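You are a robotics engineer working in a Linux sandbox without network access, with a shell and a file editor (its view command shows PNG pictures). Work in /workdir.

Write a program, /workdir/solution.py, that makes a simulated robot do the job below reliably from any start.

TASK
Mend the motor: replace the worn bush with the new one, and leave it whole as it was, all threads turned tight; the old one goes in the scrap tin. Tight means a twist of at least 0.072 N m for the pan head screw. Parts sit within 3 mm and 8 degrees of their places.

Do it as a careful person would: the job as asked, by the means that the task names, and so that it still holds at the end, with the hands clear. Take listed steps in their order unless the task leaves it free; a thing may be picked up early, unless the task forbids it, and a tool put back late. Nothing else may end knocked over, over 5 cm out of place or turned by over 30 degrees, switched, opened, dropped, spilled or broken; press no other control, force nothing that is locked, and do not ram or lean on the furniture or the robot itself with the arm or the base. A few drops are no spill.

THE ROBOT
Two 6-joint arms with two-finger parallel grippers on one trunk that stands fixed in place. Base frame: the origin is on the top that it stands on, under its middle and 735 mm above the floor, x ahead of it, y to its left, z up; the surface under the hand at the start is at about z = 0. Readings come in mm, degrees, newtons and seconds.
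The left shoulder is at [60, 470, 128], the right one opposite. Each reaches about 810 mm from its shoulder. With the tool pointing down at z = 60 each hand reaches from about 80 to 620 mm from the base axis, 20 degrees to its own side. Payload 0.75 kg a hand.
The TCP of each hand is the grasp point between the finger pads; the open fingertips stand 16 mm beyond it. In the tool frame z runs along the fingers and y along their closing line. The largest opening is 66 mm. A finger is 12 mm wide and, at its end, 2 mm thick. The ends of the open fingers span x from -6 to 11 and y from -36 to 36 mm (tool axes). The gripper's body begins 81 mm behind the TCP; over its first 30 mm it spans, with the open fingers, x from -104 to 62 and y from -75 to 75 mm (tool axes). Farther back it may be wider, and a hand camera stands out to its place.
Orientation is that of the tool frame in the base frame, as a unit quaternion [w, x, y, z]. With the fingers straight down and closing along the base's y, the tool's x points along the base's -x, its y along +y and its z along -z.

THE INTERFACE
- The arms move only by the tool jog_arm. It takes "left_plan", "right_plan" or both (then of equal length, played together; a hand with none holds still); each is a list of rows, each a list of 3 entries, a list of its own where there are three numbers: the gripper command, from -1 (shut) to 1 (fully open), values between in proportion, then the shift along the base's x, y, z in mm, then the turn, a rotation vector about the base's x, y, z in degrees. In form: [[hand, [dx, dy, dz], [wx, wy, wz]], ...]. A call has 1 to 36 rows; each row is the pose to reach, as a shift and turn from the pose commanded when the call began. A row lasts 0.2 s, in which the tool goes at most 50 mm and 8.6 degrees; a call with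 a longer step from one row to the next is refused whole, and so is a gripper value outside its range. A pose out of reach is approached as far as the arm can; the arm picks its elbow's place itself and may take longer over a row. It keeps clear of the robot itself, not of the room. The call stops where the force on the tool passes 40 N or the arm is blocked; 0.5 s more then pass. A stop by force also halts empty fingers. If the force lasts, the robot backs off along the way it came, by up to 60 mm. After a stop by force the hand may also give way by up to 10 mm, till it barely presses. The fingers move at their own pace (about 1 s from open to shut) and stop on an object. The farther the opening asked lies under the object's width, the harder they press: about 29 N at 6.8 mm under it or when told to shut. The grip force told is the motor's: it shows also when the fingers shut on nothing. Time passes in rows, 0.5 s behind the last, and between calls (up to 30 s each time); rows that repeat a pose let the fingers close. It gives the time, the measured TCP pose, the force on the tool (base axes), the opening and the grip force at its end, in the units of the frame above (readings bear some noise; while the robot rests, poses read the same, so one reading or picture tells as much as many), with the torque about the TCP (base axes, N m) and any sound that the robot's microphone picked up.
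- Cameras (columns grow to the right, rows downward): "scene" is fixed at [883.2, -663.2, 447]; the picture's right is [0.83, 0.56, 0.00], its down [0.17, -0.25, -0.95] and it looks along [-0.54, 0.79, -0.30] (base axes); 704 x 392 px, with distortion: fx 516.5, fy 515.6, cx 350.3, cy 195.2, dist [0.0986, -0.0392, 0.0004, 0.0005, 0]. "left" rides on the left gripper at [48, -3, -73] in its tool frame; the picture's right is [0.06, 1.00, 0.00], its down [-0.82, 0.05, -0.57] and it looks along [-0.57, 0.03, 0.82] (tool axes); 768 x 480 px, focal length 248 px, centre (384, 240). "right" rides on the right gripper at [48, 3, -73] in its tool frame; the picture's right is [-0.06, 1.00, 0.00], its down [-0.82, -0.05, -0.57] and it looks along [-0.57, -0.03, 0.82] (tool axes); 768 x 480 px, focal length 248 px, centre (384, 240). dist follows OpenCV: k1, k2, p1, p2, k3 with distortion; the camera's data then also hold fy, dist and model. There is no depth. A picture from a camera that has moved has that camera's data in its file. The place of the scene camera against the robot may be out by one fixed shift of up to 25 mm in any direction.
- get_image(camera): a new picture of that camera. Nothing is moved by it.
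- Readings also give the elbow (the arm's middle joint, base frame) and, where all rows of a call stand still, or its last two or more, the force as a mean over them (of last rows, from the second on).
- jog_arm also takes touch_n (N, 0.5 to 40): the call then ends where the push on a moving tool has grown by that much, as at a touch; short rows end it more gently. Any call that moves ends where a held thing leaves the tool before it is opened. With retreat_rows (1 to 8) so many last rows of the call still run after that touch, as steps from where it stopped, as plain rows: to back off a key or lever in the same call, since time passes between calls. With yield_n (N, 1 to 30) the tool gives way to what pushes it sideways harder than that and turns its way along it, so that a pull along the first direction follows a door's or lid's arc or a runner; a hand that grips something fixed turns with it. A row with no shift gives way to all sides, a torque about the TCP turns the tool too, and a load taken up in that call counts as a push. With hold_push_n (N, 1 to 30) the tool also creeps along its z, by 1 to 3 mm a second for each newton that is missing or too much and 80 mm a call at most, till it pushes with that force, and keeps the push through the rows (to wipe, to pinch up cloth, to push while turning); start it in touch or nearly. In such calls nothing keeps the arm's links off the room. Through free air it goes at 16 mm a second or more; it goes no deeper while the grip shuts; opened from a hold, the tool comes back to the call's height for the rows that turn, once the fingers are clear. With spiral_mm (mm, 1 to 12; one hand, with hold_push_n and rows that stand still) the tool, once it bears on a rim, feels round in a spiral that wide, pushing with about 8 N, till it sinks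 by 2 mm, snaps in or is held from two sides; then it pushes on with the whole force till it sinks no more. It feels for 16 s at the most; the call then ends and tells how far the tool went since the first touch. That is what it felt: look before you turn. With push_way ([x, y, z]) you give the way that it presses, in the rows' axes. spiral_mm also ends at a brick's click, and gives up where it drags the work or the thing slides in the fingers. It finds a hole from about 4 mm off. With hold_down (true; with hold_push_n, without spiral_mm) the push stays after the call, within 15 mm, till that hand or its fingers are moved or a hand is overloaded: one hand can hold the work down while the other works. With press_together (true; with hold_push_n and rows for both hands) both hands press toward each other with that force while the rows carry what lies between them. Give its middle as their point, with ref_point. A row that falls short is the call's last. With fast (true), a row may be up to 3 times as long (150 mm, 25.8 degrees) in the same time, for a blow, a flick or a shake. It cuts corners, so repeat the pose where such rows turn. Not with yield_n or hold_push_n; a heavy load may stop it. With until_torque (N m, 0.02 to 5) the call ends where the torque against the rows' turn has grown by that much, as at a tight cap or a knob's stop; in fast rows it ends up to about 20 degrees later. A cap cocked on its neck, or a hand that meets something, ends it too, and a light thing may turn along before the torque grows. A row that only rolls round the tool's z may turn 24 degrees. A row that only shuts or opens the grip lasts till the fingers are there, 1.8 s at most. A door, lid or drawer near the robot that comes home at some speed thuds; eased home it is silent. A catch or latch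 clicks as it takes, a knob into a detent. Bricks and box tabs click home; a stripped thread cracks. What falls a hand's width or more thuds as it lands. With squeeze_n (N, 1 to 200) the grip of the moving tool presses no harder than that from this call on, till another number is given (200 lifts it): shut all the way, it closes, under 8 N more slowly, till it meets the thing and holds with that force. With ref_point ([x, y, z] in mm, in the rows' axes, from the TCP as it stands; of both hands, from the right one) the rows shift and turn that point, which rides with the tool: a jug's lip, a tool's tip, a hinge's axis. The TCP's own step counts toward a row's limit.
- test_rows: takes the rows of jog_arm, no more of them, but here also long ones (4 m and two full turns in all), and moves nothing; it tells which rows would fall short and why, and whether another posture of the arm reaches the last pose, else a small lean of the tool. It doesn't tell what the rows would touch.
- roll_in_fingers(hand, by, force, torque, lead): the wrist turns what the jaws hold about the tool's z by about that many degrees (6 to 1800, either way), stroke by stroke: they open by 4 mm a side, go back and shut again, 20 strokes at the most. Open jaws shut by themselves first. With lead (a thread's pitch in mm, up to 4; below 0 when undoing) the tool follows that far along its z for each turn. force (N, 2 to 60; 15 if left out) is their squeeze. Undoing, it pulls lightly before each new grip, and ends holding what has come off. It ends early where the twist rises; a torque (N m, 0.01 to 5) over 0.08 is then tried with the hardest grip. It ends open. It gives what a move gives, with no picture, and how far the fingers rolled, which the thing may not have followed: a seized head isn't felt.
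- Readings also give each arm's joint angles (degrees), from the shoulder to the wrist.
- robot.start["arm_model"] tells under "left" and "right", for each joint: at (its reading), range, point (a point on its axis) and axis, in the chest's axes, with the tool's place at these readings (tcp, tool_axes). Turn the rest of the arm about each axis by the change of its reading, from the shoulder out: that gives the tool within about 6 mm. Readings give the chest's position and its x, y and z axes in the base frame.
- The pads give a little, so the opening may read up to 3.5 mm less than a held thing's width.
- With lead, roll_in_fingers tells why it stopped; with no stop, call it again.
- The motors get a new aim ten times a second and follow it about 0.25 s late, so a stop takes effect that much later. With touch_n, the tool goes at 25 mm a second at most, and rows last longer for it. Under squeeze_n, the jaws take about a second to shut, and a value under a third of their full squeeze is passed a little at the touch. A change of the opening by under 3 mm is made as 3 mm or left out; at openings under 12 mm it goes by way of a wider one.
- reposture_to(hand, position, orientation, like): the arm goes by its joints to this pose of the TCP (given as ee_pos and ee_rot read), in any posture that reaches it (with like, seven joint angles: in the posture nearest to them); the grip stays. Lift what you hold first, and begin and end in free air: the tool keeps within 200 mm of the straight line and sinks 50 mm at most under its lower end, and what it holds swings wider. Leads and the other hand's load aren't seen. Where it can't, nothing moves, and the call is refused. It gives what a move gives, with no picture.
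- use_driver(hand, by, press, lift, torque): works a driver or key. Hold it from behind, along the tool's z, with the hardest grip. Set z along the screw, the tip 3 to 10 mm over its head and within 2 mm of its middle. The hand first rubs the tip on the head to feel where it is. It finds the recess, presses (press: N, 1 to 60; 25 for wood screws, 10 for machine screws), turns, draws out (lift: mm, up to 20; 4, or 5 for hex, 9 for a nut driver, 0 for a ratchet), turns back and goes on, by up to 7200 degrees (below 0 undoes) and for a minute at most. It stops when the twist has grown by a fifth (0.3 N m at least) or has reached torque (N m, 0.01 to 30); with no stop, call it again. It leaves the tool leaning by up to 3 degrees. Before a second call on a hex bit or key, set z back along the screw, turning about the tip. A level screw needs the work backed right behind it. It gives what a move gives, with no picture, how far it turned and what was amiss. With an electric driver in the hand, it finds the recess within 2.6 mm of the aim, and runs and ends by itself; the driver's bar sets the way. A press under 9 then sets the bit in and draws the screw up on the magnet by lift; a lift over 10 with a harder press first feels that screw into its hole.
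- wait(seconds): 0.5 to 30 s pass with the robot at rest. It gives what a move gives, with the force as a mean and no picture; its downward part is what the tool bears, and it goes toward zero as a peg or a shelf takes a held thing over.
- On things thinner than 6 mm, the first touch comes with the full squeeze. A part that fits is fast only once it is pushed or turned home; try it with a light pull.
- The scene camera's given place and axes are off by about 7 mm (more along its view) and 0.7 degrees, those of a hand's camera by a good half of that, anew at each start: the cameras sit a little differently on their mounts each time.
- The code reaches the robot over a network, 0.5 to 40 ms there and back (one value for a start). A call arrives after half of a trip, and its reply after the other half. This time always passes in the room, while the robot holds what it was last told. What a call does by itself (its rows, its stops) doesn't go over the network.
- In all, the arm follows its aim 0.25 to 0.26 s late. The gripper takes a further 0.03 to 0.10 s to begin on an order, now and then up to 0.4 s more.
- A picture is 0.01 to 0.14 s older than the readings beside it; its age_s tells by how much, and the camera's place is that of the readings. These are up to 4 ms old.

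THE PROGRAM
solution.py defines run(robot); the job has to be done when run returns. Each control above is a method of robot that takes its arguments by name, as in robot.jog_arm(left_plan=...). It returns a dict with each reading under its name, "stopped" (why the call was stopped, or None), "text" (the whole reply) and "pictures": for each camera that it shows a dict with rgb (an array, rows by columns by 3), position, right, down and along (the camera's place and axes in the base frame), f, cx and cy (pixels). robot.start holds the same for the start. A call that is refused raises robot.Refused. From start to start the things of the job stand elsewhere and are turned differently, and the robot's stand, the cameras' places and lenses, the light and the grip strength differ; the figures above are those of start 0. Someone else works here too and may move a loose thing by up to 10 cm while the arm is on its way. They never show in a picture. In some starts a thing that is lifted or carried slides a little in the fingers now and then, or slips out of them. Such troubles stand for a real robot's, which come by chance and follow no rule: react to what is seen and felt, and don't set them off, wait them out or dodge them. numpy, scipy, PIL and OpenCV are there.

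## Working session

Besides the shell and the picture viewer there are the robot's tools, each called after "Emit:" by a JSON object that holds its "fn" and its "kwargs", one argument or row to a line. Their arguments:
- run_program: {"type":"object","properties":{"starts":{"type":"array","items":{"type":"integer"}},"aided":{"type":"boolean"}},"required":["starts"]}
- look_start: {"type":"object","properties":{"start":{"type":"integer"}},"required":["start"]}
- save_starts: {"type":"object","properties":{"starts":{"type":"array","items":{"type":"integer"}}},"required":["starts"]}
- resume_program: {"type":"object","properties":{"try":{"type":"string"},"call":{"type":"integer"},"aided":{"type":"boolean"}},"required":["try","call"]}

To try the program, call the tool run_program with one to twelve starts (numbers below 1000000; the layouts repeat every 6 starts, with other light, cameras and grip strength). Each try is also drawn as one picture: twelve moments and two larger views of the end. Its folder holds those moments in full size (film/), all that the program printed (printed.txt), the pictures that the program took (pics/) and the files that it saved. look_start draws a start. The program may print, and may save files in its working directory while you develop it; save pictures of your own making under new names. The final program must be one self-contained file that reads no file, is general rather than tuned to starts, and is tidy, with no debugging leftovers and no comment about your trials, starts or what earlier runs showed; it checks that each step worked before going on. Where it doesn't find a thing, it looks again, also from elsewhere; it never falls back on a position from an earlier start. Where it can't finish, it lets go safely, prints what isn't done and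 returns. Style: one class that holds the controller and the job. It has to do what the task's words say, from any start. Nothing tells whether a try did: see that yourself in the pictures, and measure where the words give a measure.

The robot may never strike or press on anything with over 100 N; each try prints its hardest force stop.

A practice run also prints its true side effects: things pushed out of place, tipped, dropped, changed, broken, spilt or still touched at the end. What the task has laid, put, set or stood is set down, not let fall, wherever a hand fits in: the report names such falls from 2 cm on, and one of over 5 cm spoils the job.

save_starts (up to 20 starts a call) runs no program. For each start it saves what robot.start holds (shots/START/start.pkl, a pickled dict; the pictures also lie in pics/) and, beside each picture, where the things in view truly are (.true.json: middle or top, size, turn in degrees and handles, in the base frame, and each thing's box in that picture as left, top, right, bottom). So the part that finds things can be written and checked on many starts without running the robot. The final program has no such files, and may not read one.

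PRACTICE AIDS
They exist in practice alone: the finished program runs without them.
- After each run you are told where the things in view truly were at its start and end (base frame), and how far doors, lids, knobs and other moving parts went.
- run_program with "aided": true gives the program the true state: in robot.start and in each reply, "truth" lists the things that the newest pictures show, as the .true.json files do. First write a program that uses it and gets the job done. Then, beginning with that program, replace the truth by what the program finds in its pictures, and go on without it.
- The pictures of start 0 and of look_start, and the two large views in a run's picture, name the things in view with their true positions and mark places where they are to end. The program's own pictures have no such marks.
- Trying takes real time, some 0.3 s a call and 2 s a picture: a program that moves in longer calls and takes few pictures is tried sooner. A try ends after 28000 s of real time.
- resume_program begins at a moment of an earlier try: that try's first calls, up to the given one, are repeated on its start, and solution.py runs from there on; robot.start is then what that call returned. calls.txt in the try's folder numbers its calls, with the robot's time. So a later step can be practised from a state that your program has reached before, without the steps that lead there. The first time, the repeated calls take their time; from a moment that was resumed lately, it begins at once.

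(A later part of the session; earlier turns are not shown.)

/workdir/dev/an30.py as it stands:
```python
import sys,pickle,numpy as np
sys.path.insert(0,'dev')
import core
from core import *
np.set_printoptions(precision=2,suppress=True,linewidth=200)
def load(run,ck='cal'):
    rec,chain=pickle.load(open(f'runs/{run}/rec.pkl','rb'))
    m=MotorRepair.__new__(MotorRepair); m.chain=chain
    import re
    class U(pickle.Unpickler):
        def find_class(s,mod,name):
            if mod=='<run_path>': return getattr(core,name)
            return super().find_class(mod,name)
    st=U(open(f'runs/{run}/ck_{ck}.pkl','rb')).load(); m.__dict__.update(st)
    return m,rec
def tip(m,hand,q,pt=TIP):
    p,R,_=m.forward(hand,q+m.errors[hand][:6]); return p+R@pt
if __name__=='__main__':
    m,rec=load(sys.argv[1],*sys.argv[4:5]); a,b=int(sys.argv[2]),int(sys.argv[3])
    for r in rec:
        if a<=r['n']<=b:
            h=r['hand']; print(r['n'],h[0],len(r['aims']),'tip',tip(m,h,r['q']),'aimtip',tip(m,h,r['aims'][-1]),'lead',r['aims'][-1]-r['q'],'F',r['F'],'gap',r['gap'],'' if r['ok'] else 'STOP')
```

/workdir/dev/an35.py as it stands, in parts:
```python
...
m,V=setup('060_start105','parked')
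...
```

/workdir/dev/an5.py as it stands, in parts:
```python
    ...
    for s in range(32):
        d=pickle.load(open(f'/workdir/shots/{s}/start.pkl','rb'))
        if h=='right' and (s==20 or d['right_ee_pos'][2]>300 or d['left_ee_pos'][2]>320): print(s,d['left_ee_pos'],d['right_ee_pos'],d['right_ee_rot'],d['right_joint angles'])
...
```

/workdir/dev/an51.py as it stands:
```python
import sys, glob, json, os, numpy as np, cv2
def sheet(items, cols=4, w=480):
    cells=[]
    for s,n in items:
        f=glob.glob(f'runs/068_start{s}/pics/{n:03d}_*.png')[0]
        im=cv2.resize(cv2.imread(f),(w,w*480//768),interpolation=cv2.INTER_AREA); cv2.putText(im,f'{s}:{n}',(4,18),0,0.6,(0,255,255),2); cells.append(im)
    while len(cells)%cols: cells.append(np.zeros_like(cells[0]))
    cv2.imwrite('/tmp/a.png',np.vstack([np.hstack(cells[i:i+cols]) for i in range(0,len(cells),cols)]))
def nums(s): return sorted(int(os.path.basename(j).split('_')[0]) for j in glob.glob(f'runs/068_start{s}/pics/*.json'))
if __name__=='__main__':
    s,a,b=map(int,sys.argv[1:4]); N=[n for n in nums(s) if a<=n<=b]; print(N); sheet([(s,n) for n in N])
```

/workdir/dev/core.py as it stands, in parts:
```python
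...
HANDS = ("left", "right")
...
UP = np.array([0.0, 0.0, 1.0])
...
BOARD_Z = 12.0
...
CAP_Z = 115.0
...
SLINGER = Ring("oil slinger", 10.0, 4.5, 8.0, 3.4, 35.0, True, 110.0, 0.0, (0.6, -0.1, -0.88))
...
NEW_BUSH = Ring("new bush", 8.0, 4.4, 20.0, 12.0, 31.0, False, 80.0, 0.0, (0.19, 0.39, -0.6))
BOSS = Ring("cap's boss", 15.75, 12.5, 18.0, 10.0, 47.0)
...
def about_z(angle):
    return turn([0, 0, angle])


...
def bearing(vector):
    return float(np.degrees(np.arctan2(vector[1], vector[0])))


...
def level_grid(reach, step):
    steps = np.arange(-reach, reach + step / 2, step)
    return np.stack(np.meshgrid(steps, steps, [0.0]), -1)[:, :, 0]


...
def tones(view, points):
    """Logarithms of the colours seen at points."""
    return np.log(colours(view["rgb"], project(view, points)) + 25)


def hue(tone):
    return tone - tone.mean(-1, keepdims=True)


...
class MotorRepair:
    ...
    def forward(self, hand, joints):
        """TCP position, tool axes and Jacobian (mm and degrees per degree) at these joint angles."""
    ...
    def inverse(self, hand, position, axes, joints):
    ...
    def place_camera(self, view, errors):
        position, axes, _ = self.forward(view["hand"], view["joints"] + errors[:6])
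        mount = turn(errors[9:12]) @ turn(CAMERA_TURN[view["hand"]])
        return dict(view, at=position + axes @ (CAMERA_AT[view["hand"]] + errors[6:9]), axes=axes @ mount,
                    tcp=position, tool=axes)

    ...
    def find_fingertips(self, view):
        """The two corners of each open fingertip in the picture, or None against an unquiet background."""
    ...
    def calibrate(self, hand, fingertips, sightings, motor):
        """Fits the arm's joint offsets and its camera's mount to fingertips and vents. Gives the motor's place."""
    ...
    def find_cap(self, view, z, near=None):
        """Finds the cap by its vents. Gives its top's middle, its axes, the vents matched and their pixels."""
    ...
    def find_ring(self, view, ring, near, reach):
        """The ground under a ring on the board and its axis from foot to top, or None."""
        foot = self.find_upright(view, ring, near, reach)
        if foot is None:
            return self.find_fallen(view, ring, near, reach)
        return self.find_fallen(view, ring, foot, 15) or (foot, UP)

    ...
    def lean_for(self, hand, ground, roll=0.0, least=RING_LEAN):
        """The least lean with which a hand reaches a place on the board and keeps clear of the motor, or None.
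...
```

Emit:
{"fn": "run_program", "kwargs": {
  "starts": [212,213,214,215,216,217,218,219,220,221,222,223],
  "aided": false
}}

```text
start 212: the program ran to its end; ended at 2195 s after 1339 calls; force stops 0; side effects: none; picture: runs/069_start212/film.png
truly, at the start (base frame, mm): new bush middle [480.0, 100.0, 22.0], turned 90.0 degrees; vented end cap middle [430.0, -50.0, 104.0], turned 90.0 degrees; pan head screw middle [405.0, -75.0, 110.0], turned 90.0 degrees; pan head screw middle [455.0, -75.0, 110.0], turned 90.0 degrees; pan head screw middle [455.0, -25.0, 110.0], turned 90.0 degrees; scrap tin top [390.0, 250.0, 16.0], turned 90.0 degrees; motor leaflet middle [175.0, -35.0, 133.0], turned 88.0 degrees; customer motor middle [415.0, -50.0, 87.0], turned 90.0 degrees; scrap tin middle [390.0, 250.0, 23.0], turned 90.0 degrees; motor service board middle [460.0, -50.0, 19.0], turned 90.0 degrees; service screwdriver middle [560.0, 240.0, 27.0], turned -90.0 degrees
truly, at the end (base frame, mm): new bush middle [428.0, -49.0, 90.0], turned 64.0 degrees; oil felt ring middle [428.0, -49.0, 104.0], turned 85.0 degrees; oil slinger middle [368.0, -136.0, 16.0], turned 77.0 degrees; vented end cap middle [497.0, -322.0, 42.0], turned 65.0 degrees; bush retainer middle [428.0, -49.0, 95.0], turned 100.0 degrees; pan head screw middle [486.0, -286.0, 48.0], turned -90.0 degrees; pan head screw middle [464.0, -333.0, 48.0], turned 166.0 degrees; pan head screw middle [532.0, -308.0, 48.0], turned 83.0 degrees; worn bush middle [392.0, 247.0, 26.0], turned 121.0 degrees; scrap tin top [390.0, 250.0, 16.0], turned 90.0 degrees; scrap tin middle [390.0, 250.0, 23.0], turned 90.0 degrees; service screwdriver middle [560.0, 240.0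, 27.0], turned -90.0 degrees; customer motor middle [413.0, -50.0, 87.0], turned 91.0 degrees; motor service board middle [459.0, -50.0, 19.0], turned 90.0 degrees; motor leaflet middle [175.0, -35.0, 133.0], turned 88.0 degrees
Stopped: the oil slinger does not go on the shaft. Not done: put the oil slinger on; put the cap on; tighten screw 1; tighten screw 2; tighten screw 3; tighten screw 4; take the hand away.

start 213: the program ran to its end; ended at 2693 s after 1520 calls; force stops 0; side effects: none; picture: runs/069_start213/film.png
truly, at the start (base frame, mm): new bush middle [480.0, 100.0, 22.0], turned 90.0 degrees; oil slinger middle [430.0, -50.0, 114.0], turned 90.0 degrees; vented end cap middle [430.0, -50.0, 104.0], turned 90.0 degrees; bush retainer middle [430.0, -50.0, 95.0], turned 90.0 degrees; pan head screw middle [405.0, -25.0, 110.0], turned 90.0 degrees; pan head screw middle [405.0, -75.0, 110.0], turned 90.0 degrees; pan head screw middle [455.0, -75.0, 110.0], turned 90.0 degrees; pan head screw middle [455.0, -25.0, 110.0], turned 90.0 degrees; scrap tin top [390.0, 250.0, 16.0], turned 90.0 degrees; motor leaflet middle [180.0, -73.0, 133.0], turned 88.0 degrees; customer motor middle [415.0, -50.0, 87.0], turned 90.0 degrees; scrap tin middle [390.0, 250.0, 23.0], turned 90.0 degrees; motor service board middle [460.0, -50.0, 19.0], turned 90.0 degrees; service screwdriver middle [560.0, 240.0, 27.0], turned -90.0 degrees
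truly, at the end (base frame, mm): oil slinger middle [429.0, -50.0, 114.0], turned 84.0 degrees; vented end cap middle [429.0, -51.0, 103.0], turned 90.0 degrees; bush retainer middle [429.0, -50.0, 95.0], turned 96.0 degrees; pan head screw middle [404.0, -25.0, 110.0], turned 84.0 degrees; pan head screw middle [404.0, -76.0, 110.0], turned 155.0 degrees; pan head screw middle [455.0, -75.0, 110.0], turned -148.0 degrees; pan head screw middle [454.0, -24.0, 110.0], turned -137.0 degrees; worn bush middle [391.0, 251.0, 26.0], turned 126.0 degrees; scrap tin top [390.0, 250.0, 16.0], turned 90.0 degrees; scrap tin middle [390.0, 250.0, 23.0], turned 90.0 degrees; service screwdriver middle [560.0, 240.0, 27.0], turned -90.0 degrees; customer motor middle [414.0, -50.0, 87.0], turned 91.0 degrees; motor leaflet middle [180.0, -73.0, 133.0], turned 88.0 degrees; motor service board middle [460.0, -50.0, 19.0], turned 90.0 degrees
The new bush is in, the motor is whole with its screws tight, and the worn bush is in the scrap tin.

start 214: the program ran to its end; ended at 2415 s after 1390 calls; force stops 0; side effects: none; picture: runs/069_start214/film.png
truly, at the start (base frame, mm): new bush middle [480.0, 100.0, 22.0], turned 90.0 degrees; oil slinger middle [430.0, -50.0, 114.0], turned 90.0 degrees; vented end cap middle [430.0, -50.0, 104.0], turned 90.0 degrees; bush retainer middle [430.0, -50.0, 95.0], turned 90.0 degrees; pan head screw middle [405.0, -25.0, 110.0], turned 90.0 degrees; pan head screw middle [405.0, -75.0, 110.0], turned 90.0 degrees; pan head screw middle [455.0, -75.0, 110.0], turned 90.0 degrees; pan head screw middle [455.0, -25.0, 110.0], turned 90.0 degrees; scrap tin top [390.0, 250.0, 16.0], turned 90.0 degrees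; customer motor middle [415.0, -50.0, 87.0], turned 90.0 degrees; motor leaflet middle [167.0, -18.0, 133.0], turned 88.0 degrees; scrap tin middle [390.0, 250.0, 23.0], turned 90.0 degrees; motor service board middle [460.0, -50.0, 19.0], turned 90.0 degrees; service screwdriver middle [560.0, 240.0, 27.0], turned -90.0 degrees; speed switch board middle [427.0, -107.0, -154.0], turned 90.0 degrees
truly, at the end (base frame, mm): vented end cap middle [429.0, -50.0, 103.0], turned 90.0 degrees; bush retainer middle [429.0, -50.0, 95.0], turned 97.0 degrees; pan head screw middle [403.0, -24.0, 110.0], turned 121.0 degrees; pan head screw middle [403.0, -75.0, 110.0], turned 125.0 degrees; pan head screw middle [454.0, -75.0, 110.0], turned 152.0 degrees; pan head screw middle [454.0, -24.0, 110.0], turned -1.0 degrees; worn bush middle [391.0, 249.0, 26.0], turned 122.0 degrees; scrap tin top [390.0, 250.0, 16.0], turned 90.0 degrees; scrap tin middle [390.0, 250.0, 23.0], turned 90.0 degrees; service screwdriver middle [560.0, 240.0, 27.0], turned -90.0 degrees; customer motor middle [414.0, -50.0, 87.0], turned 90.0 degrees; motor service board middle [460.0, -50.0, 19.0], turned 90.0 degrees; motor leaflet middle [167.0, -18.0, 133.0], turned 88.0 degrees
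The new bush is in, the motor is whole with its screws tight, and the worn bush is in the scrap tin.

start 215: the program ran to its end; ended at 2537 s after 1458 calls; force stops 0; side effects: none; picture: runs/069_start215/film.png
truly, at the start (base frame, mm): new bush middle [480.0, 100.0, 22.0], turned 90.0 degrees; oil slinger middle [430.0, -50.0, 114.0], turned 90.0 degrees; vented end cap middle [430.0, -50.0, 104.0], turned 90.0 degrees; pan head screw middle [405.0, -25.0, 110.0], turned 90.0 degrees; pan head screw middle [405.0, -75.0, 110.0], turned 90.0 degrees; pan head screw middle [455.0, -75.0, 110.0], turned 90.0 degrees; pan head screw middle [455.0, -25.0, 110.0], turned 90.0 degrees; scrap tin top [390.0, 250.0, 16.0], turned 90.0 degrees; motor leaflet middle [173.0, -116.0, 133.0], turned 89.0 degrees; scrap tin middle [390.0, 250.0, 23.0], turned 90.0 degrees; customer motor middle [415.0, -50.0, 87.0], turned 90.0 degrees; motor service board middle [460.0, -50.0, 19.0], turned 90.0 degrees; service screwdriver middle [560.0, 240.0, 27.0], turned -90.0 degrees
truly, at the end (base frame, mm): oil slinger middle [428.0, -51.0, 114.0], turned 87.0 degrees; vented end cap middle [429.0, -51.0, 103.0], turned 90.0 degrees; bush retainer middle [428.0, -51.0, 95.0], turned 99.0 degrees; pan head screw middle [402.0, -25.0, 110.0], turned 130.0 degrees; pan head screw middle [402.0, -76.0, 110.0], turned 112.0 degrees; pan head screw middle [453.0, -76.0, 110.0], turned 83.0 degrees; pan head screw middle [453.0, -25.0, 110.0], turned 136.0 degrees; worn bush middle [389.0, 247.0, 26.0], turned 112.0 degrees; scrap tin top [389.0, 249.0, 16.0], turned 90.0 degrees; scrap tin middle [389.0, 249.0, 23.0], turned 90.0 degrees; service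 screwdriver middle [559.0, 239.0, 27.0], turned -90.0 degrees; customer motor middle [413.0, -51.0, 87.0], turned 90.0 degrees; motor leaflet middle [173.0, -116.0, 133.0], turned 89.0 degrees; motor service board middle [459.0, -51.0, 19.0], turned 90.0 degrees
The new bush is in, the motor is whole with its screws tight, and the worn bush is in the scrap tin.

start 216: the program ran to its end; ended at 2240 s after 1255 calls; force stops 0; side effects: none; picture: runs/069_start216/film.png
truly, at the start (base frame, mm): new bush middle [480.0, 100.0, 22.0], turned 90.0 degrees; vented end cap middle [430.0, -50.0, 104.0], turned 90.0 degrees; pan head screw middle [405.0, -75.0, 110.0], turned 90.0 degrees; pan head screw middle [455.0, -75.0, 110.0], turned 90.0 degrees; pan head screw middle [455.0, -25.0, 110.0], turned 90.0 degrees; scrap tin top [390.0, 250.0, 16.0], turned 90.0 degrees; motor leaflet middle [170.0, -113.0, 133.0], turned 88.0 degrees; customer motor middle [415.0, -50.0, 87.0], turned 90.0 degrees; scrap tin middle [390.0, 250.0, 23.0], turned 90.0 degrees; motor service board middle [460.0, -50.0, 19.0], turned 90.0 degrees; service screwdriver middle [560.0, 240.0, 27.0], turned -90.0 degrees
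truly, at the end (base frame, mm): vented end cap middle [430.0, -51.0, 103.0], turned 89.0 degrees; pan head screw middle [404.0, -25.0, 110.0], turned 148.0 degrees; pan head screw middle [404.0, -76.0, 110.0], turned 113.0 degrees; pan head screw middle [455.0, -76.0, 110.0], turned 139.0 degrees; pan head screw middle [455.0, -25.0, 110.0], turned 44.0 degrees; worn bush middle [391.0, 249.0, 26.0], turned 123.0 degrees; scrap tin top [390.0, 250.0, 16.0], turned 90.0 degrees; scrap tin middle [390.0, 250.0, 23.0], turned 90.0 degrees; service screwdriver middle [560.0, 240.0, 27.0], turned -90.0 degrees; customer motor middle [414.0, -50.0, 87.0], turned 90.0 degrees; motor leaflet middle [170.0, -113.0, 133.0], turned 88.0 degrees; motor service board middle [460.0, -50.0, 19.0], turned 90.0 degrees
The new bush is in, the motor is whole with its screws tight, and the worn bush is in the scrap tin.

start 217: the program ran to its end; ended at 2334 s after 1346 calls; force stops 0; side effects: none; picture: runs/069_start217/film.png
truly, at the start (base frame, mm): new bush middle [480.0, 100.0, 22.0], turned 90.0 degrees; oil slinger middle [430.0, -50.0, 114.0], turned 90.0 degrees; vented end cap middle [430.0, -50.0, 104.0], turned 90.0 degrees; bush retainer middle [430.0, -50.0, 95.0], turned 90.0 degrees; pan head screw middle [405.0, -25.0, 110.0], turned 90.0 degrees; pan head screw middle [405.0, -75.0, 110.0], turned 90.0 degrees; pan head screw middle [455.0, -75.0, 110.0], turned 90.0 degrees; pan head screw middle [455.0, -25.0, 110.0], turned 90.0 degrees; scrap tin top [390.0, 250.0, 16.0], turned 90.0 degrees; customer motor middle [415.0, -50.0, 87.0], turned 90.0 degrees; motor leaflet middle [164.0, -117.0, 133.0], turned 90.0 degrees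; motor service board middle [460.0, -50.0, 19.0], turned 90.0 degrees; scrap tin middle [390.0, 250.0, 23.0], turned 90.0 degrees; service screwdriver middle [560.0, 240.0, 27.0], turned -90.0 degrees
truly, at the end (base frame, mm): vented end cap middle [428.0, -49.0, 103.0], turned 89.0 degrees; pan head screw middle [403.0, -24.0, 110.0], turned -75.0 degrees; pan head screw middle [403.0, -75.0, 110.0], turned 170.0 degrees; pan head screw middle [454.0, -75.0, 110.0], turned 138.0 degrees; pan head screw middle [454.0, -24.0, 110.0], turned 127.0 degrees; worn bush middle [390.0, 250.0, 26.0], turned 123.0 degrees; scrap tin top [390.0, 250.0, 16.0], turned 90.0 degrees; scrap tin middle [390.0, 250.0, 23.0], turned 90.0 degrees; service screwdriver middle [560.0, 240.0, 27.0], turned -90.0 degrees; customer motor middle [414.0, -49.0, 87.0], turned 90.0 degrees; motor leaflet middle [164.0, -117.0, 133.0], turned 90.0 degrees; motor service board middle [460.0, -50.0, 19.0], turned 90.0 degrees
The new bush is in, the motor is whole with its screws tight, and the worn bush is in the scrap tin.

start 218: the program ran to its end; ended at 2435 s after 1321 calls; force stops 0; side effects: none; picture: runs/069_start218/film.png
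truly, at the start (base frame, mm): new bush middle [480.0, 100.0, 22.0], turned 90.0 degrees; oil slinger middle [430.0, -50.0, 114.0], turned 90.0 degrees; vented end cap middle [430.0, -50.0, 104.0], turned 90.0 degrees; bush retainer middle [430.0, -50.0, 95.0], turned 90.0 degrees; pan head screw middle [405.0, -24.0, 110.0], turned 90.0 degrees; pan head screw middle [405.0, -75.0, 110.0], turned 90.0 degrees; pan head screw middle [455.0, -75.0, 110.0], turned 90.0 degrees; pan head screw middle [455.0, -24.0, 110.0], turned 90.0 degrees; scrap tin top [390.0, 250.0, 16.0], turned 90.0 degrees; customer motor middle [415.0, -50.0, 87.0], turned 90.0 degrees; motor leaflet middle [175.0, -35.0, 133.0], turned 88.0 degrees; scrap tin middle [390.0, 250.0, 23.0], turned 90.0 degrees; motor service board middle [460.0, -50.0, 19.0], turned 90.0 degrees; service screwdriver middle [560.0, 240.0, 27.0], turned -90.0 degrees
truly, at the end (base frame, mm): oil slinger middle [427.0, -49.0, 114.0], turned 85.0 degrees; vented end cap middle [427.0, -49.0, 103.0], turned 91.0 degrees; bush retainer middle [427.0, -49.0, 95.0], turned 100.0 degrees; pan head screw middle [402.0, -24.0, 110.0], turned -36.0 degrees; pan head screw middle [402.0, -75.0, 110.0], turned 156.0 degrees; pan head screw middle [453.0, -74.0, 110.0], turned -128.0 degrees; pan head screw middle [453.0, -23.0, 110.0], turned 44.0 degrees; worn bush middle [389.0, 249.0, 26.0], turned 125.0 degrees; scrap tin top [390.0, 250.0, 16.0], turned 90.0 degrees; scrap tin middle [390.0, 250.0, 23.0], turned 90.0 degrees; service screwdriver middle [560.0, 240.0, 27.0], turned -90.0 degrees; customer motor middle [412.0, -49.0, 87.0], turned 91.0 degrees; motor service board middle [460.0, -50.0, 19.0],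 turned 90.0 degrees; motor leaflet middle [175.0, -35.0, 133.0], turned 88.0 degrees
The new bush is in, the motor is whole with its screws tight, and the worn bush is in the scrap tin.

start 219: the program ran to its end; ended at 2276 s after 1319 calls; force stops 0; side effects: none; picture: runs/069_start219/film.png
truly, at the start (base frame, mm): new bush middle [480.0, 100.0, 22.0], turned 90.0 degrees; oil slinger middle [430.0, -50.0, 114.0], turned 90.0 degrees; vented end cap middle [430.0, -50.0, 104.0], turned 90.0 degrees; bush retainer middle [430.0, -50.0, 95.0], turned 90.0 degrees; pan head screw middle [405.0, -24.0, 110.0], turned 90.0 degrees; pan head screw middle [405.0, -75.0, 110.0], turned 90.0 degrees; pan head screw middle [455.0, -75.0, 110.0], turned 90.0 degrees; pan head screw middle [455.0, -24.0, 110.0], turned 90.0 degrees; scrap tin top [390.0, 250.0, 16.0], turned 90.0 degrees; motor leaflet middle [180.0, -73.0, 133.0], turned 88.0 degrees; customer motor middle [415.0, -50.0, 87.0], turned 90.0 degrees; scrap tin middle [390.0, 250.0, 23.0], turned 90.0 degrees; motor service board middle [460.0, -50.0, 19.0], turned 90.0 degrees; service screwdriver middle [560.0, 240.0, 27.0], turned -90.0 degrees
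truly, at the end (base frame, mm): oil slinger middle [429.0, -49.0, 114.0], turned 85.0 degrees; vented end cap middle [429.0, -49.0, 103.0], turned 90.0 degrees; pan head screw middle [403.0, -24.0, 110.0], turned 36.0 degrees; pan head screw middle [403.0, -75.0, 110.0], turned 58.0 degrees; pan head screw middle [454.0, -74.0, 110.0], turned 103.0 degrees; pan head screw middle [454.0, -23.0, 110.0], turned -7.0 degrees; worn bush middle [389.0, 250.0, 26.0], turned 122.0 degrees; scrap tin top [390.0, 250.0, 16.0], turned 90.0 degrees; scrap tin middle [390.0, 250.0, 23.0], turned 90.0 degrees; service screwdriver middle [560.0, 240.0, 27.0], turned -90.0 degrees; customer motor middle [414.0, -49.0, 87.0], turned 90.0 degrees; motor leaflet middle [180.0, -73.0, 133.0], turned 88.0 degrees; motor service board middle [460.0, -50.0, 19.0], turned 90.0 degrees
The new bush is in, the motor is whole with its screws tight, and the worn bush is in the scrap tin.

start 220: the program ran to its end; ended at 1169 s after 654 calls; force stops 0; side effects: none; picture: runs/069_start220/film.png
truly, at the start (base frame, mm): new bush middle [480.0, 100.0, 22.0], turned 90.0 degrees; oil slinger middle [430.0, -50.0, 114.0], turned 90.0 degrees; vented end cap middle [430.0, -50.0, 104.0], turned 90.0 degrees; bush retainer middle [430.0, -50.0, 95.0], turned 90.0 degrees; pan head screw middle [405.0, -25.0, 110.0], turned 90.0 degrees; pan head screw middle [405.0, -75.0, 110.0], turned 90.0 degrees; pan head screw middle [455.0, -75.0, 110.0], turned 90.0 degrees; pan head screw middle [455.0, -25.0, 110.0], turned 90.0 degrees; scrap tin top [390.0, 250.0, 16.0], turned 90.0 degrees; motor leaflet middle [167.0, -18.0, 133.0], turned 88.0 degrees; customer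 motor middle [415.0, -50.0, 87.0], turned 90.0 degrees; scrap tin middle [390.0, 250.0, 23.0], turned 90.0 degrees; motor service board middle [460.0, -50.0, 19.0], turned 90.0 degrees; service screwdriver middle [560.0, 240.0, 27.0], turned -90.0 degrees
truly, at the end (base frame, mm): new bush middle [387.0, 22.0, 22.0], turned 81.0 degrees; oil felt ring middle [380.0, -329.0, 16.0], turned 59.0 degrees; oil slinger middle [376.0, -202.0, 16.0], turned 77.0 degrees; vented end cap middle [504.0, -321.0, 42.0], turned 61.0 degrees; bush retainer middle [387.0, -265.0, 27.0], turned 75.0 degrees; pan head screw middle [496.0, -286.0, 48.0], turned 65.0 degrees; pan head screw middle [471.0, -330.0, 48.0], turned 111.0 degrees; pan head screw middle [515.0, -355.0, 48.0], turned -153.0 degrees; pan head screw middle [540.0, -311.0, 48.0], turned 56.0 degrees; worn bush middle [391.0, 250.0, 26.0], turned 122.0 degrees; scrap tin top [390.0, 250.0, 16.0], turned 90.0 degrees; scrap tin middle [390.0, 250.0, 23.0], turned 90.0 degrees; service screwdriver middle [560.0, 240.0, 27.0], turned -90.0 degrees; customer motor middle [414.0, -50.0, 87.0], turned 91.0 degrees; motor service board middle [460.0, -50.0, 19.0], turned 90.0 degrees; motor leaflet middle [167.0, -18.0, 133.0], turned 88.0 degrees
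Stopped: the new bush was not found where a hand has room to take it. Not done: put the new bush on; put the felt ring on; put the bush retainer on; put the oil slinger on; put the cap on; tighten screw 1; tighten screw 2; tighten screw 3; tighten screw 4; take the hand away.

start 221: the program ran to its end; ended at 2343 s after 1297 calls; force stops 0; side effects: none; picture: runs/069_start221/film.png
truly, at the start (base frame, mm): new bush middle [480.0, 100.0, 22.0], turned 90.0 degrees; vented end cap middle [430.0, -50.0, 104.0], turned 90.0 degrees; pan head screw middle [405.0, -75.0, 110.0], turned 90.0 degrees; pan head screw middle [455.0, -75.0, 110.0], turned 90.0 degrees; pan head screw middle [455.0, -24.0, 110.0], turned 90.0 degrees; scrap tin top [390.0, 250.0, 16.0], turned 90.0 degrees; motor leaflet middle [173.0, -116.0, 133.0], turned 89.0 degrees; customer motor middle [415.0, -50.0, 87.0], turned 90.0 degrees; scrap tin middle [390.0, 250.0, 23.0], turned 90.0 degrees; motor service board middle [460.0, -50.0, 19.0], turned 90.0 degrees; service screwdriver middle [560.0, 240.0, 27.0], turned -90.0 degrees
truly, at the end (base frame, mm): vented end cap middle [429.0, -48.0, 103.0], turned 90.0 degrees; pan head screw middle [403.0, -23.0, 110.0], turned 81.0 degrees; pan head screw middle [403.0, -74.0, 110.0], turned 147.0 degrees; pan head screw middle [454.0, -74.0, 110.0], turned 114.0 degrees; pan head screw middle [454.0, -23.0, 110.0], turned 143.0 degrees; worn bush middle [392.0, 250.0, 26.0], turned 122.0 degrees; scrap tin top [390.0, 250.0, 16.0], turned 90.0 degrees; scrap tin middle [390.0, 250.0, 23.0], turned 90.0 degrees; service screwdriver middle [560.0, 240.0, 27.0], turned -90.0 degrees; customer motor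 middle [414.0, -49.0, 87.0], turned 90.0 degrees; motor leaflet middle [173.0, -116.0, 133.0], turned 89.0 degrees; motor service board middle [460.0, -50.0, 19.0], turned 90.0 degrees
The new bush is in, the motor is whole with its screws tight, and the worn bush is in the scrap tin.

start 222: the program ran to its end; ended at 2291 s after 1301 calls; force stops 0; side effects: none; picture: runs/069_start222/film.png
truly, at the start (base frame, mm): new bush middle [480.0, 100.0, 22.0], turned 90.0 degrees; oil slinger middle [430.0, -50.0, 114.0], turned 90.0 degrees; vented end cap middle [430.0, -50.0, 104.0], turned 90.0 degrees; bush retainer middle [430.0, -50.0, 95.0], turned 90.0 degrees; pan head screw middle [405.0, -24.0, 110.0], turned 90.0 degrees; pan head screw middle [405.0, -75.0, 110.0], turned 90.0 degrees; pan head screw middle [455.0, -75.0, 110.0], turned 90.0 degrees; pan head screw middle [455.0, -24.0, 110.0], turned 90.0 degrees; scrap tin top [390.0, 250.0, 16.0], turned 90.0 degrees; customer motor middle [415.0, -50.0, 87.0], turned 90.0 degrees; motor leaflet middle [170.0, -113.0, 133.0], turned 88.0 degrees; scrap tin middle [390.0, 250.0, 23.0], turned 90.0 degrees; motor service board middle [460.0, -50.0, 19.0], turned 90.0 degrees; service screwdriver middle [560.0, 240.0, 27.0], turned -90.0 degrees
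truly, at the end (base frame, mm): oil slinger middle [427.0, -49.0, 114.0], turned 84.0 degrees; vented end cap middle [427.0, -50.0, 103.0], turned 90.0 degrees; bush retainer middle [427.0, -49.0, 95.0], turned 98.0 degrees; pan head screw middle [402.0, -24.0, 110.0], turned 127.0 degrees; pan head screw middle [402.0, -75.0, 110.0], turned 64.0 degrees; pan head screw middle [453.0, -75.0, 110.0], turned 112.0 degrees; pan head screw middle [453.0, -24.0, 110.0], turned 64.0 degrees; worn bush middle [391.0, 250.0, 26.0], turned 111.0 degrees; scrap tin top [390.0, 250.0, 16.0], turned 90.0 degrees; scrap tin middle [390.0, 250.0, 23.0], turned 90.0 degrees; service screwdriver middle [560.0, 240.0, 27.0], turned -90.0 degrees; customer motor middle [412.0, -49.0, 87.0], turned 90.0 degrees; motor leaflet middle [170.0, -113.0, 133.0], turned 88.0 degrees; motor service board middle [460.0, -50.0, 19.0], turned 90.0 degrees
The new bush is in, the motor is whole with its screws tight, and the worn bush is in the scrap tin.

start 223: the program ran to its end; ended at 2579 s after 1469 calls; force stops 0; side effects: none; picture: runs/069_start223/film.png
truly, at the start (base frame, mm): new bush middle [480.0, 100.0, 22.0], turned 90.0 degrees; oil slinger middle [430.0, -50.0, 114.0], turned 90.0 degrees; vented end cap middle [430.0, -50.0, 104.0], turned 90.0 degrees; pan head screw middle [405.0, -75.0, 110.0], turned 90.0 degrees; scrap tin top [390.0, 250.0, 16.0], turned 90.0 degrees; scrap tin middle [390.0, 250.0, 23.0], turned 90.0 degrees; customer motor middle [415.0, -50.0, 87.0], turned 90.0 degrees; motor service board middle [460.0, -50.0, 19.0], turned 90.0 degrees; motor leaflet middle [164.0, -117.0, 133.0], turned 90.0 degrees; service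 screwdriver middle [560.0, 240.0, 27.0], turned -90.0 degrees
truly, at the end (base frame, mm): oil slinger middle [429.0, -48.0, 114.0], turned 84.0 degrees; vented end cap middle [430.0, -48.0, 103.0], turned 90.0 degrees; pan head screw middle [404.0, -23.0, 110.0], turned 122.0 degrees; pan head screw middle [404.0, -74.0, 110.0], turned -179.0 degrees; pan head screw middle [455.0, -74.0, 110.0], turned -97.0 degrees; pan head screw middle [455.0, -23.0, 110.0], turned -31.0 degrees; worn bush middle [388.0, 250.0, 26.0], turned 119.0 degrees; scrap tin top [390.0, 251.0, 16.0], turned 90.0 degrees; scrap tin middle [390.0, 251.0, 23.0], turned 90.0 degrees; service screwdriver middle [560.0, 241.0, 27.0], turned -90.0 degrees; customer motor middle [414.0, -49.0, 87.0], turned 90.0 degrees; motor leaflet middle [164.0, -117.0, 133.0], turned 90.0 degrees; motor service board middle [460.0, -49.0, 19.0], turned 90.0 degrees
The new bush is in, the motor is whole with its screws tight, and the worn bush is in the scrap tin.
```

```bash
cd /workdir
sed -i "s/runs\/068_start/runs\/'+RUN+f'_start/g" dev/an51.py && sed -i "1a RUN=os.environ.get('RUN','069')" dev/an51.py && cat > dev/an52.py <<'EOF'
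import glob,json,os,sys,numpy as np
def tag(c,p):
    x,y,z=p
    if c=='l':
        if abs(x-426)<25 and abs(y-85)<20 and z<135: return 'W'
        return 'L%d,%d,%d'%(round(x,-1)/10,round(y,-1)/10,round(z,-1)/10)
    d=np.hypot(x-430,y+50)
    if d<120:
        if x<395 and y<-85 and x>365: return 'S' if z>230 else 'g'
        if 432<x<470 and -80<y<-30: return 'C' if z>265 else 'c'
        return 's'
    return 'R%d,%d,%d'%(round(x,-1)/10,round(y,-1)/10,round(z,-1)/10)
run=sys.argv[1]; num=len(sys.argv)==3
for s in sys.argv[2:]:
    L=[]
    for j in glob.glob(f'runs/{run}_start{s}/pics/*.json'):
        b=os.path.basename(j)[:-5]; m=json.load(open(j)); L.append((int(b.split('_')[0]),b.split('_')[1][0],m['position']))
    L=sorted(L)[21:]
    print(s,' '.join((f'{n}:' if num else '')+tag(c,p) for n,c,p in L))
EOF
python3 dev/an52.py 069 212; python3 dev/an52.py 069 220
```

```text
212 83:S 181:s 334:s 358:s 374:s 389:s 455:s 542:C 547:C 555:c 566:R52,-34,22 572:S 582:S 589:g 600:R32,-24,14 606:S 614:g 624:R32,-30,15 630:S 637:g 647:R31,-36,14 653:S 659:g 669:R31,-2,15 676:L35,26,28 682:L29,10,14 690:L29,10,9 694:L33,29,14 706:L38,18,28 710:L42,14,14 721:L42,14,9 731:L29,10,14 739:R30,-2,15 746:R30,-1,9 750:S 768:S 774:R31,-35,14 780:R31,-36,8 784:S 799:S 805:R32,-30,14 814:R32,-30,10 819:S 838:S 847:g 857:S 862:R32,-25,14 866:R33,-24,28 870:R29,-18,28 874:R28,-29,28 878:R38,-23,28 882:s 886:R33,-34,28 890:R41,-42,14 915:R41,-42,14 939:R41,-42,14 964:R41,-42,14 987:R41,-42,14 1010:R41,-42,14 1034:R41,-42,14 1057:R41,-42,14 1081:R41,-42,14 1104:R42,-42,14 1127:R41,-42,14 1151:R41,-41,14 1174:R41,-42,14 1198:R41,-42,14 1221:R41,-42,14 1244:R41,-42,14 1268:R41,-42,14 1291:R41,-42,14 1314:R41,-42,14 1338:R41,-42,14 1361:R41,-42,14 1385:R41,-41,14
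220 84:s 180:s 331:s 419:s 504:C 509:C 516:c 527:R52,-33,22 534:S 542:g 552:R32,-24,14 558:S 570:g 581:R32,-29,15 587:S 593:g 603:R31,-35,15 609:S 616:g 627:R29,0,15 634:L35,26,28 639:L29,10,14 647:L29,9,9 651:L33,28,14 663:L38,18,28 668:L42,14,14 678:L42,14,9 688:L29,10,15 695:R29,-1,14 699:R29,0,27 703:s 707:R30,-11,28
```

```bash
cd /workdir && python3 - <<'EOF'
import sys; sys.path.insert(0,'/workdir/dev')
from an51 import *
import shutil
sheet([(212,n) for n in (600,862,866,870,874,878,882,886,890,915,1385)]+[(220,n) for n in (688,695,699,703,707)],4,480)
EOF
```

```text
(no output)
```

View /tmp/a.png

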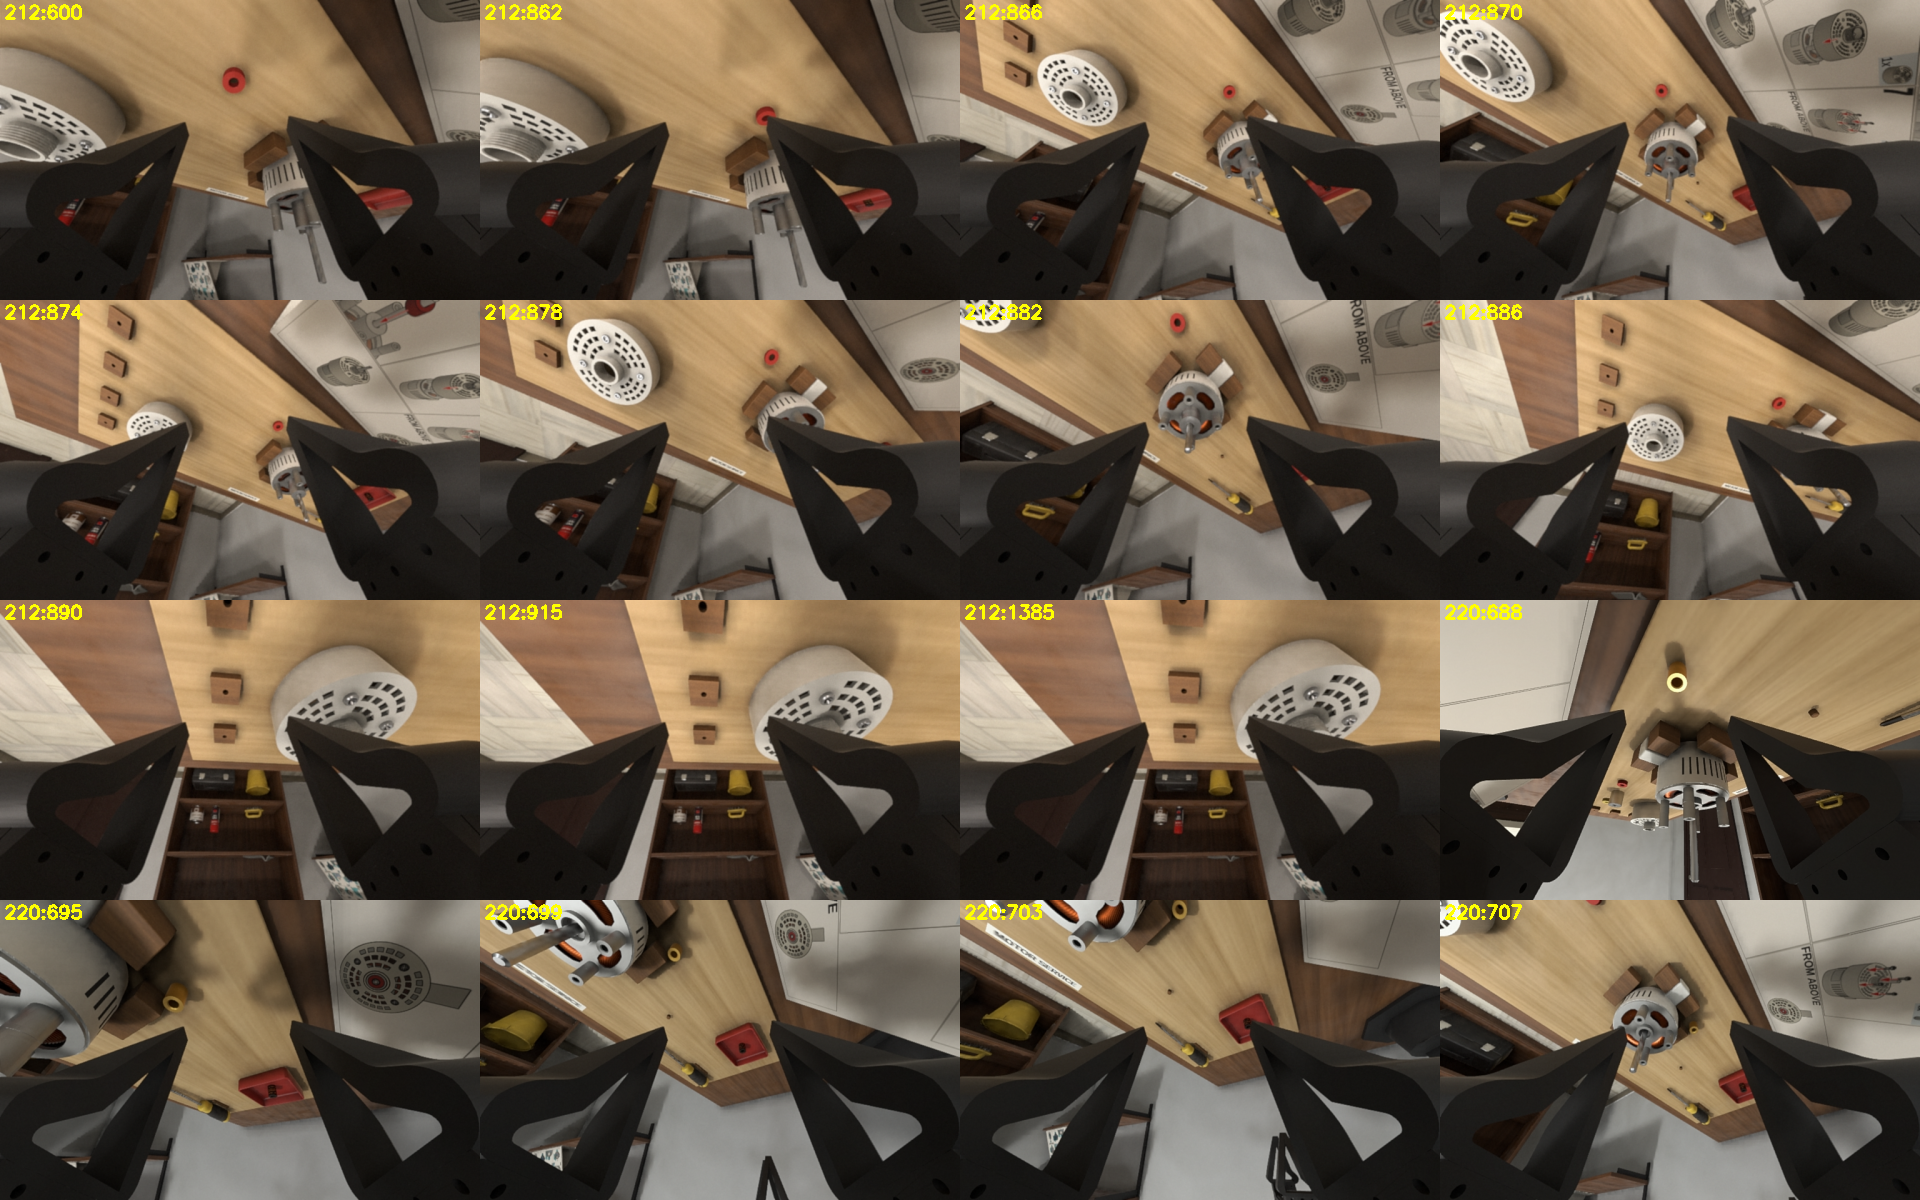

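Emit:
{"fn": "save_starts", "kwargs": {
  "starts": [212,220]
}}

```text
shots/212: start.pkl, pics/000_scene.true.json, pics/000_right.true.json, pics/000_left.true.json
shots/220: start.pkl, pics/000_scene.true.json, pics/000_right.true.json, pics/000_left.true.json
```

```bash
cd /workdir && cat dev/an34.py | head -40; cat dev/view.py; ls runs | awk -F_ '{print $1}' | uniq -c | tail -12
```

```text
import sys,time; sys.path.insert(0,'dev')
from view import *
from core import *
import an30,core
np.set_printoptions(precision=2,suppress=True,linewidth=200)
def setup(run,ck):
    V=[dict(v,rgb=v['rgb'].astype(np.float32)) for v in pickle.load(open(f'runs/{run}/views.pkl','rb'))]; m,_=an30.load(run,ck)
    names={q.name:q for q in (SLINGER,FELT,RETAINER,WORN_BUSH,NEW_BUSH,BOSS,SCREW_HEAD)}
    m.places={names[k]:v for k,v in m.places.items()}
    if getattr(m,'parked_cap',None) is not None and BOSS not in m.places: m.places[BOSS]=np.r_[m.parked_cap[:2],12]
    if not hasattr(m,'wood'):
        m.wood={}
        for h in HANDS:
            c=[u for u in V if u['hand']==h and (u['tcp'][2]<150)][0]
            m.wood[h]=np.median(hue(tones(c,np.r_[c['tcp'][:2],12]+level_grid(15,3))),(0,1))
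    m.log=lambda *a: None if str(a[0]).startswith('  ') else print('   ',*[round(float(x),2) if isinstance(x,(float,np.floating)) else x for x in a])
    return m,V
if __name__=='__main__':
    m,V=setup('059_start113','off0')
    for k in range(33,39):
        v=V[k]; t=time.time(); print(k,m.find_ring(v,RETAINER,*((np.array([375.,-270,12]),25) if k in(33,35) else (np.r_[v['tcp'][:2],12],150))),round(time.time()-t,1))
    m,V=setup('057_start105','way'); print(m.wood,m.places)
    v=V[31]; f=m.find_cap(v,53,m.places[BOSS]); print(m.survey_cap(v,*f[:2]))
    v=V[34]; t=time.time(); print(m.find_screw(v,np.r_[v['tcp'][:2],12],130),time.time()-t)
import pickle,sys,numpy as np,cv2,glob
def load(run):
    d=glob.glob(f'/workdir/runs/{int(run):03d}_*')[0] if str(run).isdigit() else run
    return pickle.load(open(d+'/log.pkl','rb'))
def pics(run,name=None): return [e for e in load(run) if e['tag']=='pic' and (name is None or e['name']==name)]
def sheet(ims,cols,out='/tmp/a.png',crop=None,s=1,labels=None):
    L=[]
    for i,im in enumerate(ims):
        if crop: im=im[crop[1]:crop[3],crop[0]:crop[2]]
        if s!=1: im=cv2.resize(im,None,fx=s,fy=s,interpolation=cv2.INTER_CUBIC if s>1 else cv2.INTER_AREA)
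        im=np.ascontiguousarray(im)
        cv2.putText(im,str(labels[i] if labels else i),(4,14),0,0.45,(0,255,0),1)
        L.append(im)
    h=max(i.shape[0] for i in L); w=max(i.shape[1] for i in L)
    W=np.zeros((h*((len(L)+cols-1)//cols),w*min(cols,len(L)),3),np.uint8)
    for i,im in enumerate(L): W[(i//cols)*h:(i//cols)*h+im.shape[0],(i%cols)*w:(i%cols)*w+im.shape[1]]=im
    cv2.imwrite(out,W[:,:,::-1])
def views(run=None):
    d=sorted(glob.glob('/workdir/runs/*'))[-1] if run is None else sorted(glob.glob(f'/workdir/runs/{run}*'))[0]
    return pickle.load(open(d+'/views.pkl','rb'))
      1 058
     12 059
      1 060
      1 061
      1 062
      1 063
     12 064
     12 065
     12 066
     12 067
     12 068
     12 069
```

```bash
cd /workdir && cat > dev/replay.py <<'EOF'
import sys,glob,json,os,pickle,time; sys.path.insert(0,'/workdir/dev')
from core import *
import core
np.set_printoptions(precision=2,suppress=True,linewidth=200)
class R: pass
def pr(*a): print('   ',*[round(float(x),2) if isinstance(x,(float,np.floating)) else x for x in a])
def replay(run,s):
    r=R(); r.start=pickle.load(open(f'shots/{s}/start.pkl','rb')); m=MotorRepair(r)
    cache=f'/tmp/replay_{run}_{s}.pkl'
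    if os.path.exists(cache):
        V,m.errors,m.motor,m.wood=pickle.load(open(cache,'rb')); return m,V
    def cam(p):
        A=np.array([p['right'],p['down'],p['along']]).T; u,_,v=np.linalg.svd(A); return np.array(p['position'],float),u@v
    mount={}
    for h in HANDS:
        p,A=cam(r.start['pictures'][h]); t,T,_=m.forward(h,m.joints[h]); mount[h]=(T.T@(p-t),T.T@A)
    L=sorted((int(os.path.basename(j).split('_')[0]),os.path.basename(j)[:-5].split('_')[1],j) for j in glob.glob(f'runs/{run}_start{s}/pics/*.json'))
    V={}; q=dict(m.joints)
    for n,h,j in L:
        if n==0: continue
        d=json.load(open(j)); p,A=cam(d); T=A@mount[h][1].T; t=p-T@mount[h][0]
        qq,miss=m.inverse(h,t,T,m.joints[h])
        if miss>0.5: qq,miss=m.inverse(h,t,T,q[h])
        q[h]=qq
        V[n]=dict(hand=h,rgb=cv2.imread(j[:-5]+'.png')[:,:,::-1].astype(np.float32),f=d['f'],gap=66.0,centre=np.array([d['cx'],d['cy']])-0.5,joints=qq,miss=miss)
    res={}; motor=None
    for h in ('right','left'):
        N=[n for n in V if V[n]['hand']==h and n<80]
        if h=='right':
            f=m.find_cap(m.place_camera(V[N[0]],m.errors[h]),CAP_Z); motor=np.r_[f[0][:2],CAP_Z,bearing(f[1][:,0])]; N=N[1:]
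        while True:
            v=m.place_camera(V[N.pop(0)],m.errors[h]); c=m.find_fingertips(v)
            if c is not None: break
        m.wood[h]=np.median(hue(tones(v,np.r_[v['tcp'][:2],BOARD_Z]+level_grid(15,3))),(0,1))
        ft,sg=[(v,c)],[]; m.calibrate(h,ft,sg,motor)
        for n in N:
            v=m.place_camera(V[n],m.errors[h]); f=m.find_cap(v,CAP_Z,motor[:3])
            if f is not None: sg.append((v,f[2],f[3])); motor=m.calibrate(h,ft,sg,motor)
        res[h]=motor
    left,right=res['left'],res['right']
    arms={"left":left[:3]-m.shoulder["left"],"right":right[:3]-m.shoulder["right"]}
    sw=np.degrees(np.linalg.solve(np.c_[np.cross(UP,arms["left"]),np.cross(arms["right"],UP)][:2],(right-left)[:2]))
    for h,w in zip(HANDS,sw): m.errors[h][0]+=w*m.chain[h]["axes"][0,2]
    m.motor=np.r_[m.shoulder["right"]+about_z(sw[1])@arms["right"],right[3]+sw[1]]
    V={n:m.place_camera(v,m.errors[v['hand']]) for n,v in V.items()}
    pickle.dump((V,m.errors,m.motor,m.wood),open(cache,'wb'))
    return m,V
if __name__=='__main__':
    m,V=replay('069',212); print(m.motor); m.log=lambda *a: None if a[0]=='  ring' else pr(*a)
    m.places={BOSS:np.array([497,-322,12.]),SLINGER:np.array([375,-200,12.])}
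    for n in (866,870,874,878,882,886):
        v=V[n]; print(n,m.find_ring(v,SLINGER,np.r_[v['tcp'][:2],12],150))
    print(m.find_ring(V[890],SLINGER,np.r_[V[890]['tcp'][:2],12],25))
    g=np.array([368,-136,12.]); print(m.lean_for('right',g),m.lean_for('left',g))
    m,V=replay('069',220); print(m.motor); m.log=lambda *a: None if a[0]=='  ring' else pr(*a)
    for n in (699,703,707):
        v=V[n]; print(n,m.find_ring(v,NEW_BUSH,np.r_[v['tcp'][:2],12],150))
    g=np.array([387,22,12.]); print(m.lean_for('right',g),m.lean_for('left',g))
EOF
python3 dev/replay.py
```

```text
[436.32 -47.76 115.    -0.01]
    ring oil slinger [ 375.01 -134.29   12.  ] 0.62 0.93 [ 0.38 -0.04] -0.47 1.0
    fallen oil slinger 0.7 [ 374.54 -134.62   12.  ] [0. 0. 1.]
866 None
    ring oil slinger [ 374.8  -133.72   12.  ] 0.6 0.93 [ 0.37 -0.03] -0.47 1.0
    ring oil slinger [ 256.43 -149.76   12.  ] 0.31 0.47 [-0.   -0.01] 0.14 0.29
    fallen oil slinger 0.69 [ 374.45 -134.1    12.  ] [0. 0. 1.]
870 None
    ring oil slinger [ 374.72 -134.95   12.  ] 0.55 0.96 [ 0.42 -0.06] -0.5 0.79
    fallen oil slinger 0.64 [ 375.29 -135.3    12.  ] [0. 0. 1.]
874 None
    ring oil slinger [ 375.13 -134.76   12.  ] 0.6 0.93 [ 0.37 -0.04] -0.45 1.0
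    ring oil slinger [ 572.13 -341.93   12.  ] 0.31 0.64 [-0.13 -0.2 ] -0.07 0.42
    fallen oil slinger 0.71 [ 375.25 -134.95   12.  ] [0. 0. 1.]
878 None
    ring oil slinger [ 375.04 -133.97   12.  ] 0.61 0.98 [ 0.36 -0.07] -0.42 1.0
    ring oil slinger [526.46  26.56  12.  ] 0.36 0.84 [-0.02 -0.08] -0.29 0.75
    fallen oil slinger 0.68 [ 374.78 -134.49   12.  ] [0. 0. 1.]
882 None
    fallen oil slinger 0.37 [ 489.58 -407.37   12.  ] [-0.09  1.    0.  ]
886 (array([ 489.58, -407.37,   12.  ]), array([-0.09,  1.  ,  0.  ]))
    fallen oil slinger 0.38 [ 488.88 -409.68   12.  ] [-0.01  1.    0.  ]
(array([ 488.88, -409.68,   12.  ]), array([-0.01,  1.  ,  0.  ]))
18.0 None
[432.83 -54.58 115.    -0.96]
    ring new bush [473.62  87.38  12.  ] 0.35 0.69 [0. 0.] -0.06 1.0
    ring new bush [391.35  17.85  12.  ] 0.35 0.98 [0.15 0.31] -0.37 0.96
    fallen new bush 0.0
699 None
    ring new bush [521.49 -35.8   12.  ] 0.47 0.8 [-0.05 -0.14] -0.57 0.54
    ring new bush [295.3  -97.33  12.  ] 0.34 0.47 [0.06 0.09] -0.89 0.54
    ring new bush [309.25 -87.37  12.  ] 0.33 0.6 [0.04 0.02] -0.98 0.5
    ring new bush [ 283.36 -107.52   12.  ] 0.33 0.55 [-0.01  0.07] -0.63 0.62
    ring new bush [475.53  87.3   12.  ] 0.32 0.71 [0.01 0.  ] -0.06 1.0
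    ring new bush [329.52 -87.03  12.  ] 0.31 0.51 [-0.09 -0.08] -0.32 0.33
    fallen new bush 0.0
703 None
    fallen new bush 0.0
707 None
None 18.0
```

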